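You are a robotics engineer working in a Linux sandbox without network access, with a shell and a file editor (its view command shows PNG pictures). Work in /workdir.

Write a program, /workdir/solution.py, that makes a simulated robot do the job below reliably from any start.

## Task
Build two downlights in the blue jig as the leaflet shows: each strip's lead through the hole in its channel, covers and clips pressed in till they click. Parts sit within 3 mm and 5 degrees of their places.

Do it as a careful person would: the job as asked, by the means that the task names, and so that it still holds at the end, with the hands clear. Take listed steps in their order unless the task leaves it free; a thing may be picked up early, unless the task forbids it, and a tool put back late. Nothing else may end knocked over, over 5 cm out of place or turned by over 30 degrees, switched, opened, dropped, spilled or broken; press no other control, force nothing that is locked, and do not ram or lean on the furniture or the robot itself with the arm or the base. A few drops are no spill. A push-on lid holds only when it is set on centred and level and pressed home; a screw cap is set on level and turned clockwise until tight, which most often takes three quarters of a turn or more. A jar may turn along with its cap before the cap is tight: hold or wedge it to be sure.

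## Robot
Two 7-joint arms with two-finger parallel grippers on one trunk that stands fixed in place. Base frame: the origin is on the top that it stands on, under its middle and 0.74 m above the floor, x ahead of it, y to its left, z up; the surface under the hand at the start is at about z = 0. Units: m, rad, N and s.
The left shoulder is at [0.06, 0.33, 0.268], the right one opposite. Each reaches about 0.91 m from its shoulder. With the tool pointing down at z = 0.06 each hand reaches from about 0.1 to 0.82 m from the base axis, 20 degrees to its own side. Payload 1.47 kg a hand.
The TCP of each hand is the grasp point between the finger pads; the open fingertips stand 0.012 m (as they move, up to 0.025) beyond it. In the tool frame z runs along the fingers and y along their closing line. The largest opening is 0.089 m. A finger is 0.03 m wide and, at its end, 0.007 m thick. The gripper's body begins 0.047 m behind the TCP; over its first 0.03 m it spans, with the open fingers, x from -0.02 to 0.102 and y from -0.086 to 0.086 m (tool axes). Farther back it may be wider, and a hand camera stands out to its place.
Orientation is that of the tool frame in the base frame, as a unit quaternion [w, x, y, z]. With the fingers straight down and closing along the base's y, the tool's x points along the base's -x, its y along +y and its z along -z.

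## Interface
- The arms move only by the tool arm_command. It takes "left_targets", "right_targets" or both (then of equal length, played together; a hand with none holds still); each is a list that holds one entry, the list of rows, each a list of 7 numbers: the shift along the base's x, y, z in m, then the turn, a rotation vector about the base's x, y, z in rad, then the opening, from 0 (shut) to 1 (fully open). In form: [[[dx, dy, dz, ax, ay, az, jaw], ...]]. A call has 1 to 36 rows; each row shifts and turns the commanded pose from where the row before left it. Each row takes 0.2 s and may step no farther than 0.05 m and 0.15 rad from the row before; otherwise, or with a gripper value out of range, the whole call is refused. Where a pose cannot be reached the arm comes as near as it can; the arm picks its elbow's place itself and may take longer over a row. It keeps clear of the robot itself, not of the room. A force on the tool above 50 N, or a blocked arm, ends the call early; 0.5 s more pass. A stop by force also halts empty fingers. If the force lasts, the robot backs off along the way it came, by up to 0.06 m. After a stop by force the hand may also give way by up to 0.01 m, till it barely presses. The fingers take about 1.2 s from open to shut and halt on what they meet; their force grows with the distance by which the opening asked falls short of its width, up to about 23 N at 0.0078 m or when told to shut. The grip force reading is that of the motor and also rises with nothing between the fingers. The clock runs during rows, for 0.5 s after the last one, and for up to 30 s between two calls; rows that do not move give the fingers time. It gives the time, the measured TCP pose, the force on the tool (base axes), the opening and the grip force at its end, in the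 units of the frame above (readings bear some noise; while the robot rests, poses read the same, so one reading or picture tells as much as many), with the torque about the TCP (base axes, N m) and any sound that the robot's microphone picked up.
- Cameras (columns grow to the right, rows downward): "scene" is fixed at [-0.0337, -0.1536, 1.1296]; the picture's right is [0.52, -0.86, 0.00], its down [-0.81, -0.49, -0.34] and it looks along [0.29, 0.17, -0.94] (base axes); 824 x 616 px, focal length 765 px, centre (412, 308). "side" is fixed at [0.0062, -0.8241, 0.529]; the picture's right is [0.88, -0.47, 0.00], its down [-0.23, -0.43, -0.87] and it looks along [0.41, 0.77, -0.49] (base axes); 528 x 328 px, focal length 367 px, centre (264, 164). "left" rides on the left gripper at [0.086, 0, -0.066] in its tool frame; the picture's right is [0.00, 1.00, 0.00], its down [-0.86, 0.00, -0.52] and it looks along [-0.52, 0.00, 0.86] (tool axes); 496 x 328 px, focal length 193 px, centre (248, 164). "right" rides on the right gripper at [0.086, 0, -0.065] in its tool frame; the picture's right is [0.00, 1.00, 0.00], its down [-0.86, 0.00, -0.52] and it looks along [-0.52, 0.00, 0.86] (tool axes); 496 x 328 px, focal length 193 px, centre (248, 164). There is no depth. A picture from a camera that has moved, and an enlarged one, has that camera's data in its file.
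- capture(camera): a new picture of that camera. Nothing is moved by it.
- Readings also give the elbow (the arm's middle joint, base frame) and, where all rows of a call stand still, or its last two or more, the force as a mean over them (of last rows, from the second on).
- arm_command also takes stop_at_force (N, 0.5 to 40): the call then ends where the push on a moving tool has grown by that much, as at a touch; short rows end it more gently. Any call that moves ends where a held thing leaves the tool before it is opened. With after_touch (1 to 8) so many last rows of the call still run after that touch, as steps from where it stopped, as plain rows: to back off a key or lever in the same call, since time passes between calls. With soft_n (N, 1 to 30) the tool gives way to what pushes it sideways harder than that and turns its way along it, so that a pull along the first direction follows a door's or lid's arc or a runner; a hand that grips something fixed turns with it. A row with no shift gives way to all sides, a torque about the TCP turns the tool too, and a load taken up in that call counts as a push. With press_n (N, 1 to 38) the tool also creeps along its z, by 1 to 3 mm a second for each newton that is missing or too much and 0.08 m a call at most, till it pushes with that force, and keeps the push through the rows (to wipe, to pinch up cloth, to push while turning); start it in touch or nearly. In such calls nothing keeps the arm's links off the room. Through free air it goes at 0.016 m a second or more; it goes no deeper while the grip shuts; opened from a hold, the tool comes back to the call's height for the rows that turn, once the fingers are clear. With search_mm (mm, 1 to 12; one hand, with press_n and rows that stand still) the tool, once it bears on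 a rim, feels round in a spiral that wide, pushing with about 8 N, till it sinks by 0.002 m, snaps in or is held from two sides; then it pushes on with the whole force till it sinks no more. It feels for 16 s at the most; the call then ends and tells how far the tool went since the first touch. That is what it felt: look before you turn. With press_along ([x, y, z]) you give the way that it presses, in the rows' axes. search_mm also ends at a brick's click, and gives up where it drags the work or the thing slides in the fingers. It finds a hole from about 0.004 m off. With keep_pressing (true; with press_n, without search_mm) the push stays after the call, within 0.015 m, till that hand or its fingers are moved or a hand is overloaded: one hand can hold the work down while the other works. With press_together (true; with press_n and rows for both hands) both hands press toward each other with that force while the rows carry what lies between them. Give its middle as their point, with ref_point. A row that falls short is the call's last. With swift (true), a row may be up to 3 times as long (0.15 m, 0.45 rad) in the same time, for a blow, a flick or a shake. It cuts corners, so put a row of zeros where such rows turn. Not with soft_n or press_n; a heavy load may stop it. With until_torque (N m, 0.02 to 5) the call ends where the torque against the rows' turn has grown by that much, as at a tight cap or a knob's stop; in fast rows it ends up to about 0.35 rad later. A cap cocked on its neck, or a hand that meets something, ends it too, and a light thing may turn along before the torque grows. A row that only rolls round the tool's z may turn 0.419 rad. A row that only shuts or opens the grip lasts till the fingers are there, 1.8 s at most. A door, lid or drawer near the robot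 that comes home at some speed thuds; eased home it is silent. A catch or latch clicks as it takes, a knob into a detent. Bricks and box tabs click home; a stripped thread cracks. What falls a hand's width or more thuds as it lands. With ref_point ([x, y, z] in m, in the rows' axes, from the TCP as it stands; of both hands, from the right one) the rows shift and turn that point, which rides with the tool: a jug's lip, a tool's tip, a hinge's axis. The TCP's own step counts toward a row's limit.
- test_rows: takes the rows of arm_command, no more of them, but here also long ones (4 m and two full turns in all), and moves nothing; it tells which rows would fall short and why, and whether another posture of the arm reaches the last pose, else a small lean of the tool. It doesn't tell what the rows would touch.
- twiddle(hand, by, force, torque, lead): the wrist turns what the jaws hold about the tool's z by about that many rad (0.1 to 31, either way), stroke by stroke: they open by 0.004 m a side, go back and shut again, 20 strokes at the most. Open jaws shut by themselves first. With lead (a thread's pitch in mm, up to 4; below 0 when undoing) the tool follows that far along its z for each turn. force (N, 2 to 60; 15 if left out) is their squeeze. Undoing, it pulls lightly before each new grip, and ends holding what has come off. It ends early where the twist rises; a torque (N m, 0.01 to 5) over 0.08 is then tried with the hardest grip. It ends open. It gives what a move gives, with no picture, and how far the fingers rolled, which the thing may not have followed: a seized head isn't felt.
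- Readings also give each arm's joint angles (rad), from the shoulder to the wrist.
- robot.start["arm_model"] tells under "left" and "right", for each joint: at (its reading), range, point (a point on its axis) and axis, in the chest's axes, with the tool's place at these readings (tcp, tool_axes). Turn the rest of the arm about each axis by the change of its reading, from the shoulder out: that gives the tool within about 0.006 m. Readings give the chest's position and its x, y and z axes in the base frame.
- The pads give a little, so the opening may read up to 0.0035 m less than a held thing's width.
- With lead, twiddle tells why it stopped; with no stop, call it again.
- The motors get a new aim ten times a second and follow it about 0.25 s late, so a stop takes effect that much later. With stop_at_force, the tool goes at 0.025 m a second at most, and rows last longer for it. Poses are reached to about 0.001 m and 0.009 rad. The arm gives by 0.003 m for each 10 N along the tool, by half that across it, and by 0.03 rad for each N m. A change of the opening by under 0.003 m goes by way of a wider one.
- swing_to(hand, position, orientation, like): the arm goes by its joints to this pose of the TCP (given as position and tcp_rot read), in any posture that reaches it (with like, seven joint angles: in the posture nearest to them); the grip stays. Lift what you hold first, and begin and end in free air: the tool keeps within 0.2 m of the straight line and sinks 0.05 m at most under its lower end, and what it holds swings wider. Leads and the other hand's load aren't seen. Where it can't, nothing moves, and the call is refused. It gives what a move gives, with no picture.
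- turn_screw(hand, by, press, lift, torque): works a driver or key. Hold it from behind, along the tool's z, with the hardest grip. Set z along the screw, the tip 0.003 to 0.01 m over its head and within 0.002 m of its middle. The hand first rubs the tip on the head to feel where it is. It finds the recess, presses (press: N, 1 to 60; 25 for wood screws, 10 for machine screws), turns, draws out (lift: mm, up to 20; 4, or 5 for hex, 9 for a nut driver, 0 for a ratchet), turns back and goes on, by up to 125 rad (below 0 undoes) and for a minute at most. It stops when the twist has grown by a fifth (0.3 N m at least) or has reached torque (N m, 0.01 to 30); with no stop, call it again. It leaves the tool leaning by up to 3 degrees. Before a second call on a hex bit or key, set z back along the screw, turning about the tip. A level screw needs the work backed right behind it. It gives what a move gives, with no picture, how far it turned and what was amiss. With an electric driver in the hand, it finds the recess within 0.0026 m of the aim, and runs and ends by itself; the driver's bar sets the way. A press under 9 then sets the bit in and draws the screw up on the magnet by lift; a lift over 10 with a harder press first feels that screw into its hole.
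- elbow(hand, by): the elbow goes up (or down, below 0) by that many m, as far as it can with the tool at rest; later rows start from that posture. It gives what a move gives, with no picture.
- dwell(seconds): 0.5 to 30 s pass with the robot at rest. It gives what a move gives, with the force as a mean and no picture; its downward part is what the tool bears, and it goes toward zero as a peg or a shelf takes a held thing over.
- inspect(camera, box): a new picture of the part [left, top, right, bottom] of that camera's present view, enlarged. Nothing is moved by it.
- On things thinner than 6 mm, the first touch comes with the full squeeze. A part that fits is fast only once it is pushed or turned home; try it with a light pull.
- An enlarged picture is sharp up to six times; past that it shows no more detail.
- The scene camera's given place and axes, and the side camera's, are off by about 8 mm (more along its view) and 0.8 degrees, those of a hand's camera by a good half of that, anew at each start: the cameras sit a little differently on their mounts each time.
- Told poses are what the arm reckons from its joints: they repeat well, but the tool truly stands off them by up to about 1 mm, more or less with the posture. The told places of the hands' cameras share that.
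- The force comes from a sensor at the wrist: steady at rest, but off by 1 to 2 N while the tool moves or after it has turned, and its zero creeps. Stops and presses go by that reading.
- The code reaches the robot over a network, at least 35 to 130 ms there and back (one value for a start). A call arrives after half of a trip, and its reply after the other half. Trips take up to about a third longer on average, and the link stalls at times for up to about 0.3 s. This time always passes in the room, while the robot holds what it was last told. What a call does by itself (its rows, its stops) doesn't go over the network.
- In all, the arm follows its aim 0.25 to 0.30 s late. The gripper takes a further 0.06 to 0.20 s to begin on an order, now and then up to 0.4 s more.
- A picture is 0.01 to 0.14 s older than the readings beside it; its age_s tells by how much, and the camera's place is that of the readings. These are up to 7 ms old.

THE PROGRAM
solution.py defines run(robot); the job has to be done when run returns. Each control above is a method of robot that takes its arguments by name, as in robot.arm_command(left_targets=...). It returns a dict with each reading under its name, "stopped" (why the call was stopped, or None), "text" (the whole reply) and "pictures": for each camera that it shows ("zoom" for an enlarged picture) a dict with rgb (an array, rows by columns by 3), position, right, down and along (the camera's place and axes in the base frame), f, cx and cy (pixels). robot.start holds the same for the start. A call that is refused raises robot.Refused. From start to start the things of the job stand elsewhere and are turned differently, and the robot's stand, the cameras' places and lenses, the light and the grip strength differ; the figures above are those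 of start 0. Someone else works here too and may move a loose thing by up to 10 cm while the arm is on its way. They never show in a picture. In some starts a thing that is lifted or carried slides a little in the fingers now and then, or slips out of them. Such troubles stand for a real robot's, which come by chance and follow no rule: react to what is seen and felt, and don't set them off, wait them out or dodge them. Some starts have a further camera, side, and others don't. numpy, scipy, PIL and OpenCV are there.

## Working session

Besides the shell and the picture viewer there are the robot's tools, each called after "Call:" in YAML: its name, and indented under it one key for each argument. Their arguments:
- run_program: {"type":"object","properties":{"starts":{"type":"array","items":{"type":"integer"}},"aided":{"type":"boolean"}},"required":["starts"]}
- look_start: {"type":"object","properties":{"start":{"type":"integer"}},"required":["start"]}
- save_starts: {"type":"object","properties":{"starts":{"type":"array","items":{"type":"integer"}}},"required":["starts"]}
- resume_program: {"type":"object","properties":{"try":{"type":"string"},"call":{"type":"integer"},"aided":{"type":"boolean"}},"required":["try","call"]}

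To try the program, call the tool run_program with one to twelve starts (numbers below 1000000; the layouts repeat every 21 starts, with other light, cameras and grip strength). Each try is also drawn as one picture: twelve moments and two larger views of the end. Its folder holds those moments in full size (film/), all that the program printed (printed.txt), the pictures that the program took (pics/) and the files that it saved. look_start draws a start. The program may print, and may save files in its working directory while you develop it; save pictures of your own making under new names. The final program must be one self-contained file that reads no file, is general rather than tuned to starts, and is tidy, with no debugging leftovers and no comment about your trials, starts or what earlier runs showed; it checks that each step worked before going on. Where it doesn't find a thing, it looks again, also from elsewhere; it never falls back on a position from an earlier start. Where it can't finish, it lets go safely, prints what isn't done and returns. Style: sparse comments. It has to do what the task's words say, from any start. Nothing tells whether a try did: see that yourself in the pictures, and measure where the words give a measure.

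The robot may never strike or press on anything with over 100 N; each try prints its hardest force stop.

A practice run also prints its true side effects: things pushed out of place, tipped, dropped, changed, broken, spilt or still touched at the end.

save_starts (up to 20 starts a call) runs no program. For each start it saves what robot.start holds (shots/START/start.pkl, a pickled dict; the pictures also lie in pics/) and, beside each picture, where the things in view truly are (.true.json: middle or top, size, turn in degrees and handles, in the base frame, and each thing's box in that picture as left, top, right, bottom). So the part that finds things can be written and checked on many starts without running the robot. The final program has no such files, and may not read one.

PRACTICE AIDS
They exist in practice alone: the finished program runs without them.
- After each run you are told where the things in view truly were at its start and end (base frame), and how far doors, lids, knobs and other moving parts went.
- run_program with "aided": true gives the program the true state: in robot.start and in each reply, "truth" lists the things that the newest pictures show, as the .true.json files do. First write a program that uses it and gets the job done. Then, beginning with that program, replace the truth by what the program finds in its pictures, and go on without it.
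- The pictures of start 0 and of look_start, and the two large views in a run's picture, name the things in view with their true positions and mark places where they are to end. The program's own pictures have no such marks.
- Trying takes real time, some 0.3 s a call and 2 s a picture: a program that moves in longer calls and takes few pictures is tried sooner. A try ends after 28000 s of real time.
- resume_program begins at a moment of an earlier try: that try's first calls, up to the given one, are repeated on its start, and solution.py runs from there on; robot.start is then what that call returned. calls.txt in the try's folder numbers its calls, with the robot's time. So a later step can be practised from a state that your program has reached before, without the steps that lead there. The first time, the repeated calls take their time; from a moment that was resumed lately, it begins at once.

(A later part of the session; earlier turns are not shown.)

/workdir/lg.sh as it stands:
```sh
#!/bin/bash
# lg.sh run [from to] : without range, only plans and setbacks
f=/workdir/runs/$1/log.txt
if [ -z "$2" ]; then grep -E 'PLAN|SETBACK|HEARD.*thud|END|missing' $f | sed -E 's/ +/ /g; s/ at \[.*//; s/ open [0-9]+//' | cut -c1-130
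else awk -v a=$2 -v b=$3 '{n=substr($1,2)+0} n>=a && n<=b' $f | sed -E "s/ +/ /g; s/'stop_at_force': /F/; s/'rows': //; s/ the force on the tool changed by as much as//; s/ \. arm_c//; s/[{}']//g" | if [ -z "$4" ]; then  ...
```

```bash
cd /workdir && cat src/e_arm.py src/h_hands.py
```

```text
# ---------------------------------------------------------------- moving an arm

class Setback(Exception):
    """A step failed; a new look and a new attempt may mend it."""


class Space:
    """The room that one arm has, with its hand and load, among solids and the other arm's links."""

    def __init__(self, chain, hand, solid, balls):
        self.chain, self.hand, self.solid, self.balls = chain, hand, solid, balls
        self.margin = 0.022
        self.apart_from_foot = np.linalg.norm(solid.centre[:, :2] - chain.shoulder[:2], axis=1) > 0.01
        self.foot_axis = np.array([(*chain.shoulder[:2], z) for z in np.arange(0, 0.13, 0.01)])

    def slack(self, q, travelling=True):
        """By how much a posture is clearer than it must be, in several respects."""
        T, centres, radii = self.chain.body(q)
        hand = self.hand.at(T)
        links, own = self.solid.distances(centres) - radii, hand.distances(centres[:14]) - radii[:14]
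        links[:, 4:12] -= 0.05 * max(-0.6 - q[1], 0)  # an elbow that leans back strays from its planned place
        between = np.linalg.norm(centres[12:, None] - centres[:3], axis=2) - radii[12:, None] - radii[:3]
        across = np.linalg.norm(centres[:, None] - self.balls[0], axis=2) - radii[:, None] - self.balls[1]
        # The robot keeps room for wide open fingers beside the arm's own foot.
        spread_fingers = finger_boxes(FULL_OPENING).at(T).distances(self.foot_axis)
        gaps = [links[self.apart_from_foot, 3:].min() - 0.02, links[:, 9:].min() - 0.008, own.min() - 0.005,
                spread_fingers.min() - 0.059, between.min(), across.min() - 0.02,
                (hand.distances(self.balls[0]) - self.balls[1]).min() - 0.015]
        if travelling:
            gaps += [hand.gap(self.solid, 0.04) - self.margin, hand.lowest() - 0.075]
        return np.array(gaps)

    def follows(self, q, start, end):
        """The posture after a straight move of the tool, or None if the links cannot follow it."""
        for share in np.linspace(0, 1, 2 + int(norm((end - start)[:3, 3]) / 0.05))[1:]:
            before, q = q, self.chain.solve(pose(start[:3, 3] + share * (end - start)[:3, 3], end[:3, :3]), q)
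            if q is None or np.abs(q - before).max() > 0.6 or self.slack(q, False).min() < 0:
                return None
        return q

    def posture(self, hover, goal=None):
        """A clear posture at hover from which the tool can go straight to goal."""
        for q in self.chain.postures(hover):
            for start, end in [(hover, hover)] + ([] if goal is None else [(hover, goal), (goal, hover)]):
                q = None if q is None else self.follows(q, start, end)
            if q is not None:
                return q
        return None

    def swings(self, a, b):
        """Whether the joints can go straight from one posture to another; a tight end must be left steadily."""
        slack_a, slack_b = self.slack(a) - 0.003, self.slack(b) - 0.003
        length = np.abs(b - a) @ [0.45, 0.45, 0.3, 0.35, 0.2, 0.25, 0.1]
        shares = np.linspace(0, 1, 3 + int(length / 0.025))[1:-1]
        for share in np.concatenate([shares[i::4] for i in (2, 0, 1, 3)]):
            need = np.minimum(slack_a + 0.05 * share * length, slack_b + 0.05 * (1 - share) * length)
            if (self.slack(a + share * (b - a)) < np.minimum(need, 0)).any():
                return False
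        return True

    def detours(self, a, b, random):
        for height, aside, q in itertools.product((0.05, 0.13), (0 * EX, EX, EY, -EY, -EX), (a, b)):
            yield self.chain.solve(pose(height * EZ + 0.07 * aside) @ self.chain.forward(q)[0], q)
        for i in range(90):
            q = a + random.random() * (b - a)
            upright = np.array([q[0] + q[2], -0.2, 0, 1.9, 0, 1.4, q[6]])
            q = q + random.random() * (upright - q) + random.normal(0, 0.05 + 0.006 * i, 7)
            yield np.clip(q, self.chain.low, self.chain.high)

    def route(self, a, b, random, direct=True):
        """Postures that lead from a to b by straight swings."""
        if direct and self.swings(a, b):
            return [b]
        trees = [[a]], [[b]]
        for q in self.detours(a, b, random):
            if q is None or self.slack(q).min() < 0:
                continue
            joined = []
            for tree in trees:
                nearest = sorted(tree, key=lambda path: 2 * len(path) + np.abs(path[-1] - q).sum())[:4]
                path = next((path + [q] for path in nearest if self.swings(path[-1], q)), None)
                if path:
                    tree.append(path)
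                    joined.append(path)
            if len(joined) == 2:
                return joined[0][1:] + joined[1][-2::-1]
        return None


class Arm:
    """One arm with its gripper and camera; load is the held thing, in the tool's frame."""

    def __init__(self, cell, name):
        start = cell.robot.start
        self.cell, self.robot, self.name = cell, cell.robot, name
        self.chain = Chain(start, name)
        self.side = np.sign(self.chain.shoulder[1])
        self.correction = pose()
        self.lens = Picture(start["pictures"][name], self.correction, Boxes.of())
        self.mount = inv(self.pose) @ self.lens.told
        self.jaw, self.load, self.grasp, self.width = self.opening, None, None, 0.0
        self.rest, self.hover, self.strain = self.q, None, np.zeros(3)

    @property
    def pose(self):
        return pose(self.cell.state[self.name + "_position"], from_quaternion(self.cell.state[self.name + "_tcp_rot"]))

    @property
    def q(self):
        return np.array(self.cell.state[self.name + "_joint angles"])

    @property
    def opening(self):
        return max(self.cell.state[self.name + "_gripper_width"], 0)

    @property
    def other(self):
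        return next(arm for arm in self.cell.arms if arm is not self)

    def hand(self):
        return Boxes.join([hand_boxes(self.opening)] + ([self.load.boxes] if self.load else []))

    def space(self, hand, other_q=None, solid=None):
        T, *balls = self.other.chain.body(self.other.rest if other_q is None else other_q)
        return Space(self.chain, hand, Boxes.join([solid or self.cell.solid(), self.other.hand().at(T)]), balls)

    def call(self, control, **arguments):
        """Makes a call, listens for clicks and notices a lost load; returns why the call was stopped, if it was."""
        cell, start = self.cell, self.pose
        cell.state = control(**arguments)
        stopped = cell.state["stopped"] or ""
        cell.clicked |= any(sound in str(cell.state.get("heard")) for sound in ("snap", "click"))
        if self.load and ("held thing" in stopped or self.opening < max(self.width - 0.005, 0.4 * self.width)):
            back = (start - self.pose)[:3, 3]
            cell.to_check.append(self.pose[:3, 3] + back * 0.07 / max(norm(back), 0.07))
            lost, self.load = self.load, None
            raise Setback(f"the {lost.shape.name} slipped out of its grip")
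        return stopped

    def rows(self, rows, **options):
        rows = [[*map(float, row), min(self.jaw / FULL_OPENING, 1.0)] for row in rows]
        return self.call(self.robot.arm_command, **{self.name + "_targets": [rows]}, **options)

    def grip(self, opening):
        if opening != self.jaw:
            self.jaw = float(opening)
            self.rows(np.zeros((1, 6)))

    def glide(self, goal, step=0.02, still=2, **options):
        """A straight move with still rows at its end. The strain is how far the arm's aim stays beyond a touch."""
        start, self.strain = pose(self.strain) @ self.pose, np.zeros(3)
        way = np.concatenate([goal[:3, 3] - start[:3, 3], rotvec(goal[:3, :3] @ start[:3, :3].T)])
        count = min(1 + int(max(norm(way[:3]) / step, norm(way[3:]) / 0.1)), 36 - still)
        stopped = self.rows([way / count] * count + [np.zeros(6)] * still, **options)
        ahead = unit(way[:3] + 1e-9)
        short = (goal - self.pose)[:3, 3] @ ahead
        if not stopped and 0.002 < short < norm(way[:3]) / 2:
            self.strain = short * ahead
        return stopped

    def stride(self, q, goal=None, halvings=3):
        """A straight swing of the joints, in shorter parts if it is refused as a whole."""
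        T = self.chain.forward(q)[0] if goal is None else goal
        try:
            stopped = self.call(self.robot.swing_to, hand=self.name, position=T[:3, 3].tolist(),
                                orientation=to_quaternion(T[:3, :3]), like=q.tolist())
        except self.robot.Refused:
            if not halvings:
                raise
            self.stride((self.q + q) / 2, None, halvings - 1)
            self.stride(q, goal, halvings - 1)
        else:
            if stopped:
                raise Setback(stopped)

    def swing(self, q, goal=None):
        """Goes to a posture along a clear route; goal is the exact pose that the posture stands for."""
        self.hover, self.strain = None, np.zeros(3)
        space = self.space(self.hand(), self.other.q)
        for direct, space.margin in ((True, 0.022), (False, 0.015), (False, 0.008)):
            route = space.route(self.q, q, self.cell.random, direct)
            if route is None:
                continue
            try:
                for posture in [stage for a, b in zip([self.q] + route, route) for stage in self.chain.stages(a, b)]:
                    self.stride(posture, goal if posture is q else None)
                self.call(self.robot.dwell, seconds=0.5)
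                self.hover = self.pose
                return
            except self.robot.Refused:
                continue
        raise Setback(f"the {self.name} arm found no way")

    def park(self):
        if np.abs(self.q - self.rest).max() > 0.15:
            self.swing(self.rest)

    def shot(self, box):
        return self.robot.inspect(camera=self.name, box=[float(v) for v in box])["pictures"]["zoom"]

    def picture(self, shot):
        """The camera's place is reckoned from the tool's, so that the two always agree."""
        shot = dict(shot, position=apply(self.pose, self.mount[:3, 3]))
        return Picture(shot, self.correction, Boxes.join(hand_boxes(a.opening).at(a.pose) for a in self.cell.arms))

    def close_up(self, points, border=0.008):
        """A picture enlarged round some points."""
        self.lens.told = self.pose @ self.mount
        size = self.lens.size
        uv = np.clip(self.lens.project((points[:, None] + block(*[-border, border] * 3)).reshape(-1, 3)), 0, size)
        half = size / 2 * np.clip((np.ptp(uv, axis=0) / size).max(), 1 / 5, 1)
        middle = np.clip((uv.min(0) + uv.max(0)) / 2, half, size - half)
        return self.picture(self.shot([*(middle - half), *(middle + half)]))

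    def panorama(self):
        """The whole view at twice the resolution, joined from its four quarters, with close-ups of red patches."""
        w, h = self.lens.size / 2
        tiles = [[self.shot([u, v, u + w, v + h]) for u in (0, w)] for v in (0, h)]
        rgb = np.vstack([np.hstack([tile["rgb"] for tile in row]) for row in tiles])
        picture = self.picture(dict(tiles[0][0], rgb=rgb))
        for place, _ in red_patches(picture):
            if (len(picture.details) < 4 and self.cell.inside(place) and norm(place - picture.eye) < 0.48
                    and not any(detail.frames(detail.project(place), 70) for detail in picture.details)):
                picture.details.append(self.close_up(place[None]))
        return picture


# ---------------------------------------------------------------- taking, passing, setting down and pressing

# In mm: how far above its seat a part is still clear, and how far short of it it may stop.
CLEAR_ABOVE = {"housing": 18, "strip": 46, "reflector": 28, "cover": 12, "clip": 16}
STOP_SHORT = {"housing": 3, "strip": 3.5, "reflector": 9, "cover": 3, "clip": 4}
NUDGES = ((0, 0), (-1.5, 0), (1.5, 0), (0, 1.5), (0, -1.5), (-3, 0), (3, 0), (-4.5, 0), (4.5, 0))
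SNAPPING = (COVER, CLIP)
UNMOVED = spread(0.1, 0.1)
SHIFTED = spread((10, 0.1, 10), 0.1)
SLID = spread((10, 0.1, 10), (0.1, 15, 0.1))
COCKED = spread((1, 0.5, 1), (10, 3, 10))
SLIDES = [pose(), pose(EZ * 0.004), *(pose(EX * s * 0.007) for s in SIDES),
          *(turn(EY, s * angle * DEG) for s in SIDES for angle in (12, 25))]
COCKINGS = [turn(EX, roll * DEG) @ turn(EZ, yaw * DEG) for roll in (0, 14, -14) for yaw in (0, 6, -6)]
LEVEL = spread((20, 20, 0.05), (0.05, 0.05, 20))
UPRIGHT = spread(20, (0.05, 0.05, 20))
TOUCH, BUMP = 3.5, 8


def locate_load(holder, picture, slack):
    """Fits a held part, which is taken to lie as it was gripped unless a slid or cocked pose fits clearly better."""
    def fit(change, doubt, reach):
        pads = pose(EZ * (fingertip(holder.width) - 0.005))
        guess = holder.pose @ pads @ change @ inv(pads) @ holder.load.T
        return fit_pose(holder.load.shape, guess, [picture], doubt, reach, slack=slack, axes=holder.pose[:3, :3])

    def merit(fit):
        shift, angle = apart(fit.T, holder.pose @ holder.load.T)
        return fit.belief - 0.01 * shift / MM - 0.004 * angle / DEG

    best, sunk = fit(pose(), UNMOVED, 0.001), pose(holder.pose[2, :3] * [-0.004, 0, -0.004])
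    slides = [(pose(), SHIFTED), (sunk, SHIFTED), *((change, SLID) for change in (sunk, *SLIDES))]
    for guesses, enough in ((slides, 0.9), ([(change, COCKED) for change in COCKINGS], 0.6)):
        if best.belief < enough:
            moved = max((fit(change, doubt, 0.006) for change, doubt in guesses), key=merit)
            if moved.belief > max(best.belief + 0.12, min(best.belief + 0.35, 0.75)):
                best = moved
    return best


def check_load(arm):
    load = arm.load
    picture = arm.close_up(load.boxes.at(arm.pose).corners())
    fit = locate_load(arm, picture, 0.3 * MM)
    DEBUG("load", Thing(load.shape, arm.pose @ load.T), fit, picture, arm.pose)
    load.T = inv(arm.pose) @ fit.T


def sight(thing, arm, pictures):
    """Measures a thing that an arm is about to grip."""
    if arm.other.load:
        fit = locate_load(arm.other, pictures[-1], 0.7 * MM)
    else:
        others = arm.cell.others(thing).grown(-MM)
        fit = max((fit_pose(look, thing.T, pictures, STANDING, reach / len(pictures), others, 0.25 * MM)
                   for look in {thing.shape, thing.look} for reach in (0.003, 0.007)), key=lambda fit: fit.belief)
    DEBUG("take", thing, fit, pictures[-1])
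    plain = thing.look is thing.shape is not CLIP and tilt_of(thing.T) < 10 * DEG
    if fit.belief > (0.72 if plain else 0.52) * thing.belief:
        thing.T = fit.T
    elif (plain or len(pictures) == 1) and not arm.other.load:
        raise Setback(f"the {thing.shape.name} is not where it was seen")


def take(thing, visit):
    """Grips a thing, after looking at it from the hover and again from close above."""
    arm, grasp, cell = visit.arm, visit.grasp, visit.arm.cell
    tool = inv(thing.T) @ visit.goal
    tips = finger_boxes(grasp.width).at(visit.goal).corners()
    depth = (thing.boxes.corners() @ visit.back).max() - (tips @ visit.back).min()

    def fail(why):
        arm.grip(visit.opening)
        raise Setback(f"the fingers {why} the {thing.shape.name}")

    cell.tried.append((arm, thing.T @ grasp.tool))
    arm.swing(visit.q, visit.hover)
    arm.grip(visit.opening)
    pictures = []
    for distance, step, still, force in ((min(depth + 0.012, 0.04), 0.005, 2, BUMP), (0, 0.003, 0, TOUCH)):
        pictures.append(arm.close_up(thing.boxes.corners()))
        sight(thing, arm, pictures)
        visit.goal = thing.T @ tool
        visit.goal = raised(visit.goal, max(MM - finger_boxes(grasp.width).at(visit.goal).lowest(), 0))
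        if (hand_boxes(visit.opening, grasp.width).at(visit.goal).gap(cell.solid(thing)) < -MM
                or apart(visit.goal, visit.hover)[1] > 15 * DEG):
            cell.to_check = []
            fail("have no room at")
        arm.glide(visit.before(distance), step, still, stop_at_force=force)
        if apart(arm.pose, visit.before(distance))[0] > step:
            fail("did not get to")
    arm.grip(0)
    askew = abs(arm.opening - grasp.width) > 0.0035
    on_another = finger_boxes(max(arm.opening - 0.008, 0)).at(arm.pose).gap(cell.others(thing)) < -MM
    if arm.opening < 0.0007 or (askew and (grasp.firm or on_another or arm.opening > visit.opening - 0.002)):
        fail("did not shut on")
    arm.load, arm.grasp = Thing(thing.shape, visit.held.copy()), grasp
    arm.width = round(arm.opening, 3) if askew else grasp.width
    arm.load.T[[0, 2], 3] += (inv(arm.pose) @ thing.T - inv(tool))[[0, 2], 3]


def let_go(arm, opening):
    arm.load = None
    arm.grip(opening)


def pick_up(thing, visit):
    arm, cell = visit.arm, visit.arm.cell
    DEBUG("plan", thing, visit)
    cell.to_check, cell.clicked = [thing.position], False
    arm.other.park()
    take(thing, visit)
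    if arm.glide(visit.before(0.02), 0.005, 0, stop_at_force=BUMP + 2):
        arm.glide(visit.goal, 0.003, 0, stop_at_force=TOUCH)
        let_go(arm, visit.opening)
        raise Setback(f"the {thing.shape.name} is caught")
    cell.things.remove(thing)
    cell.to_check = []
    arm.glide(visit.hover)
    check_load(arm)


def hand_over(giver, thing, targets):
    """Passes the held thing to the other arm, for setting it on one of the targets."""
    visits = Planner(giver.cell, thing).meeting(giver, giver.load.T, giver.width, targets, 0.002)
    if not visits:
        raise Setback(f"no way to pass the {thing.shape.name} to the other hand")
    give, receive = visits
    giver.swing(give.q, give.hover)
    giver.glide(give.goal)
    thing.T = giver.pose @ giver.load.T
    receive.goal = thing.T @ receive.grasp.tool
    take(thing, receive)
    let_go(giver, give.opening)
    giver.glide(give.hover, 0.01, 0)
    giver.park()
    check_load(receive.arm)


def aim_at(visit, shape):
    """Measures the load and what is to take it, and returns how far above the goal the load is still clear."""
    arm, target, base = visit.arm, visit.target, visit.target.base
    check_load(arm)
    if base:
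        picture = arm.close_up(base.boxes.corners())
        others = Boxes.join([arm.cell.others(base), arm.load.boxes.at(arm.pose)]).grown(1.5 * MM)
        fit = fit_pose(base.shape, base.T, [picture], UPRIGHT if shape is CLIP else LEVEL, 0.004, others, 0.15 * MM)
        DEBUG("base", base, fit, picture)
        if fit.support > 0.6:
            base.T = fit.T
    visit.goal = target.release(arm.load, arm.width)
    if apart(visit.goal, visit.hover)[1] > 20 * DEG:
        raise Setback(f"the {shape.name} has turned in the fingers")
    return max(CLEAR_ABOVE[shape.name] * MM - (visit.goal @ arm.load.T - target.T)[2, 3], 0.005)


def lower(visit, shape):
    """Lowers the load till it is home, and tells whether it is. A clip is home only once it has clicked."""
    arm, cell = visit.arm, visit.arm.cell
    snaps = visit.target.base and shape in SNAPPING
    dropping = (visit.goal @ arm.load.T - visit.target.T)[2, 3] > 0.004
    beyond = 0.005 if snaps else 0 if dropping else 0.001
    arm.glide(visit.before(-beyond), 0.001 if snaps else 0.002, 0, stop_at_force=TOUCH)
    short = (arm.pose - visit.goal)[2, 3] / MM
    DEBUG("touch", (arm.pose - visit.goal)[:3, 3] / MM, cell.clicked)
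    if snaps and not cell.clicked and abs(short) < STOP_SHORT[shape.name]:
        arm.glide(raised(arm.pose, -0.008), 0.001, 0, stop_at_force=BUMP)
    return cell.clicked or not visit.target.base or (short < STOP_SHORT[shape.name] and not (snaps and shape is CLIP))


def set_down(arm, thing, targets):
    """Sets the held thing on one of the targets, feeling round for it if need be, and sees where it has come."""
    cell, shape = arm.cell, thing.shape
    planner = Planner(cell, thing)
    visit = planner.put(arm, arm.load.T, arm.width, targets) or planner.suits(arm, arm.grasp, *targets)
    if not visit:
        raise Setback(f"no way to set the {shape.name} down")
    target = visit.target
    cell.tried.append((None, target.T))
    arm.swing(visit.q, visit.hover)
    cell.to_check.append(target.T[:3, 3])
    clear = aim_at(visit, shape)
    for x, y in NUDGES:
        if arm.glide(visit.before(clear), 0.005, stop_at_force=BUMP):
            break
        clear = aim_at(visit, shape)
        visit.goal = pose(cell.jig.T[:3, :3] @ [x, y, 0] * MM) @ visit.goal
        arm.glide(visit.before(clear), 0.005, 0, stop_at_force=BUMP)
        if lower(visit, shape):
            let_go(arm, visit.opening)
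            break
    if arm.load:
        raise Setback(f"the {shape.name} did not go home")
    thing.T, thing.look = target.T, shape
    cell.things.append(thing)
    arm.glide(visit.before(0.02), 0.005, 0, stop_at_force=BUMP)
    arm.glide(visit.hover)
    picture, others = arm.close_up(thing.boxes.corners()), cell.others(thing).grown(-0.5 * MM)
    if target.base:
        look = SUNK_REFLECTOR if shape is REFLECTOR else shape
        fit = fit_pose(look, thing.T, [picture], LEVEL, 0.003, others, 0.4 * MM)
    else:
        fit = settle(shape, thing.T, [picture], others, 0.006, 0.3 * MM)
    DEBUG("placed", thing, fit, picture, target.T)
    if not cell.clicked:
        enough = 0.72 if not target.base else 0.86 if shape is REFLECTOR else 0.6
        if fit.belief < enough or shape.boxes.at(fit.T).lowest() < -0.004:
            raise Setback(f"the {shape.name} is not seen where it was set down")
        thing.T, thing.belief = fit.T, fit.belief
    cell.to_check.pop()


def lay_down(arm):
    """Empties a hand over the clear bench; it may have caught its load again in an unknown way."""
    known = arm.load is not None
    if not known:
        arm.load, arm.width = Thing(Shape("part", Boxes.of((-60, 60, -25, 25, 10, 65))), pose()), arm.opening
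    thing = Thing(arm.load.shape, arm.pose @ arm.load.T)
    planner = Planner(arm.cell, thing)
    visit = ((known and planner.put(arm, arm.load.T, arm.width, planner.parking(rack=False)))
             or planner.put(arm, arm.load.T, arm.width, planner.anywhere(arm.load.T, arm.width)))
    try:
        if visit:
            arm.other.park()
            arm.swing(visit.q, visit.hover)
    finally:
        above = arm.pose
        arm.load = None
        fall = hand_boxes(arm.opening).at(above).lowest() - 0.003
        arm.glide(visit.goal if visit and known and arm.hover is not None else raised(above, -fall), 0.004, 0,
                  stop_at_force=TOUCH)
        arm.cell.to_check.append(arm.pose[:3, 3])
        arm.grip(arm.opening + 0.014)
        arm.glide(above)


def press(cell, thing):
    """Presses a seated cover or clip with the shut fingertips till it clicks."""
    visit = Planner(cell, thing).press()
    if not visit:
        raise Setback(f"no way to press the {thing.shape.name}")
    arm = visit.arm
    arm.other.park()
    arm.swing(visit.q, visit.hover)
    arm.grip(0)
    for along, force in ((0, 8), (30, 12), (-30, 12), (0, 25)) if thing.shape is COVER else ((0, 6), (0, 12)):
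        goal = pose(thing.T[:3, 0] * along * MM) @ visit.goal
        if cell.clicked or arm.glide(raised(goal, 0.008), 0.005, 0, stop_at_force=BUMP):
            break
        arm.glide(raised(goal, -0.025), 0.001, 0, stop_at_force=force)
        DEBUG("pressed", (arm.pose - goal)[:3, 3] / MM, cell.clicked)
        arm.glide(raised(goal, 0.008), still=0)
    arm.glide(visit.hover)
```

```bash
cd /workdir && ./lg.sh 024_start135 840 900 q | cut -c1-200 | head -90
```

```text
[841 1131s] load #171 clip bel 0.80 sup 0.83 tool d=[-0. 0. 0.1] r=[-0. -0.2 0. ] 
[842 1137s] . swing r [185.6 56.6 160.9] w 19.5 q=1.15,-0.04,-0.02,2.29,0.28,1.03,-2.16
[844 1138s] load #172 clip bel 0.92 sup 0.89 tool d=[-0.1 0.1 -0. ] r=[-0. -0.2 0. ] 
[845 1138s] base #173 housing bel 0.78 sup 0.78 d=[-0.6 -0.4 0.3] r=[-0. -0. 0.2] [279.7 55.2 30.2] yaw -180.0 tilt 0.1
[846 1141s] r F8, 14 [ -0.9 -1.5 -59.8] jaw 0.0 [184.5 55.3 101. ] w 19.5 q=1.15,0.07,0.00,2.35,0.32,0.86,-2.22
[847 1141s] load #174 clip bel 0.88 sup 0.86 tool d=[-0.1 -0.3 0. ] r=[-0. -0.2 0. ] 
[848 1141s] base #175 housing bel 0.72 sup 0.52 d=[-0.8 -0.5 -0.5] r=[-0. -0. -0.1] [278.9 54.8 29.7] yaw 179.9 tilt 0.1
[849 1142s] r F8, 1 [0.2 0. 0.3] jaw 0.0 [184.5 55.3 101. ] w 19.5 
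[850 1146s] r F3.5, 21 [ 0.2 0. -20.7] jaw 0.0 [185. 54.5 85.7] w 19.5 STOP row 19 
[850 1146s] HEARD [heard: snap] snap
[850 1146s] touch [ 0.3 -0.8 0.4] True
[851 1148s] r 1 [0. 0. 0.] jaw 34.0 [184.9 54.4 85.6] w 34.4 
[852 1149s] r F8, 4 [-0.2 0.9 19.7] jaw 34.0 [184.5 55. 105.2] w 34.4 
[853 1151s] r 5 [ 0.8 1. 55.8] jaw 34.0 [184.9 56.5 160.9] w 34.4 q=1.13,-0.04,0.01,2.29,0.28,1.03,-2.16
[854 1151s] placed #176 clip bel 1.00 sup 1.00 d=[ 0.6 -0.6 -0. ] r=[-0. -0. -1.8] [198.3 54.6 56.5] yaw 178.2 tilt 0.1
[854 1151s] PLAN clip [128.8 386. 4.5] yaw 55.6 tilt 90.0 left cost 5.2 width 20 open 43 tooltilt 62 at [22.7 0. 26.6]
[855 1183s] . swing r [ 415.5 -236.3 268.6] F [ 0.1 -0.5 1. ] w 34.4 q=0.18,-0.32,-0.01,2.24,0.14,1.29,-1.07
[856 1185s] . swing r [ 270.6 -541.6 360.5] w 34.4 q=-0.76,-0.60,-0.02,2.20,-0.01,1.54,0.01
[858 1190s] . swing l [132.9 412.1 142. ] w 31.9 q=0.08,-0.30,-1.27,2.64,-0.01,1.65,-2.82
[860 1192s] l 1 [0. 0. 0.] jaw 43.0 [133. 412.2 141.9] w 43.3 
[861 1192s] take #177 clip bel 0.99 sup 0.97 d=[-0.4 -1.7 -0. ] r=[ 0. 0. -0.1] [128.4 384.4 4.5] yaw 8.0 tilt 90.0
[862 1195s] l F8, 22 [ 0.1 -1.5 -95. ] jaw 43.0 [133. 411.3 91.6] w 43.3 q=0.55,-0.42,-1.77,2.65,-0.13,1.49,-2.73
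[862 1195s] SETBACK the fingers did not get to the clip
[863 1200s] l F16, 22 [-0. 1.6 95.1] jaw 43.0 [133.4 413.2 187.3] w 43.3 q=0.07,-0.59,-1.22,2.59,-0.08,1.81,-2.57
[864 1205s] . swing l [166.5 439.5 270.9] w 43.3 q=-0.46,-1.07,0.02,2.67,-0.21,1.72,1.36
[865 1206s] . swing l [166.7 439.6 220.3] w 43.3 q=-0.46,-1.10,0.02,2.83,-0.21,1.59,1.38
[867 1209s] l 1 [0. 0. 0.] jaw 88.9 [166.7 439.5 220.5] w 88.8 
[873 1215s] . swing l [-15.3 420.9 243.8] w 88.8 q=-1.60,-0.60,-0.92,2.51,0.03,1.95,-2.76
[874 1216s] . swing l [-15.3 420.5 193.4] w 88.8 q=-1.53,-0.50,-1.04,2.59,-0.02,1.80,-2.86
[881 1218s] . swing l [-15.4 420.3 243.3] w 88.8 q=-1.55,-0.64,-0.97,2.52,0.01,1.95,-2.72
[882 1224s] . swing l [230.5 351. 202.7] w 88.8 q=0.33,-0.45,0.00,2.60,-0.30,1.69,2.18
[888 1225s] update #178 3 pictures
[888 1225s] PLAN clip [128.5 385.2 4.5] yaw -85.9 tilt 90.0 left cost 7.5 width 20 open 43 tooltilt 55 at [-24.3 0. 15.4]
[889 1262s] . swing l [200.3 400.5 128.7] w 88.8 q=0.26,-0.34,-1.22,2.65,0.10,1.48,-2.67
[889 1262s] REFUSED swing_to it found no way there; nothing moved to q=0.22,-0.27,-1.42,2.77,-0.06,1.36,-2.84
[890 1263s] . swing l [165.7 403.2 101.8] w 88.8 q=0.24,-0.31,-1.32,2.71,0.02,1.42,-2.75
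[890 1263s] REFUSED swing_to it found no way there; nothing moved to q=0.22,-0.27,-1.42,2.77,-0.06,1.36,-2.84
[891 1264s] . swing l [148. 403.2 89.4] w 88.8 q=0.22,-0.29,-1.37,2.74,-0.02,1.39,-2.80
[891 1264s] REFUSED swing_to it found no way there; nothing moved to q=0.22,-0.27,-1.42,2.77,-0.06,1.36,-2.84
[891 1264s] REFUSED swing_to it found no way there; nothing moved to q=0.22,-0.28,-1.39,2.76,-0.04,1.38,-2.82
[892 1265s] . swing l [217.8 403.9 139.5] w 88.8 q=0.32,-0.33,-1.24,2.60,0.14,1.50,-2.65
[892 1265s] REFUSED swing_to it found no way there; nothing moved to q=0.22,-0.27,-1.42,2.77,-0.06,1.36,-2.84
[893 1266s] . swing l [173.3 407.4 106. ] w 88.8 q=0.26,-0.31,-1.32,2.69,0.04,1.43,-2.74
[893 1266s] REFUSED swing_to it found no way there; nothing moved to q=0.22,-0.27,-1.42,2.77,-0.06,1.36,-2.84
[894 1267s] . swing l [151.5 405.4 92. ] w 88.8 q=0.22,-0.30,-1.36,2.73,-0.01,1.40,-2.78
[894 1267s] REFUSED swing_to it found no way there; nothing moved to q=0.22,-0.27,-1.42,2.77,-0.06,1.36,-2.84
[895 1268s] . swing l [140.2 403.1 85.3] w 88.8 q=0.22,-0.28,-1.39,2.75,-0.03,1.38,-2.81
[895 1268s] REFUSED swing_to it found no way there; nothing moved to q=0.22,-0.27,-1.42,2.77,-0.06,1.36,-2.84
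[896 1269s] . swing l [139.6 403.1 135. ] w 88.8 q=-0.07,-0.48,-1.10,2.73,-0.08,1.58,-2.67
[896 1269s] REFUSED swing_to it found no way there; nothing moved to q=0.22,-0.27,-1.42,2.77,-0.06,1.36,-2.84
[896 1269s] REFUSED swing_to it found no way there; nothing moved to q=0.07,-0.38,-1.26,2.75,-0.07,1.47,-2.76
[897 1270s] . swing l [139.3 400.5 120.5] w 88.8 q=-0.00,-0.44,-1.17,2.74,-0.07,1.52,-2.71
[897 1270s] REFUSED swing_to it found no way there; nothing moved to q=0.07,-0.38,-1.26,2.75,-0.07,1.47,-2.76
[898 1271s] . swing l [138.9 399.6 113.6] w 88.8 q=0.03,-0.40,-1.21,2.75,-0.07,1.50,-2.74
[898 1271s] REFUSED swing_to it found no way there; nothing moved to q=0.07,-0.38,-1.26,2.75,-0.07,1.47,-2.76
[898 1271s] SETBACK the left arm found no way
[899 1272s] . swing l [208.8 399.9 163.3] w 88.8 q=0.17,-0.40,-1.10,2.60,0.13,1.59,-2.61
[900 1274s] . swing l [105.4 487.1 201.2] w 88.8 q=-1.68,-0.46,-0.07,2.62,0.28,1.69,-2.23
```

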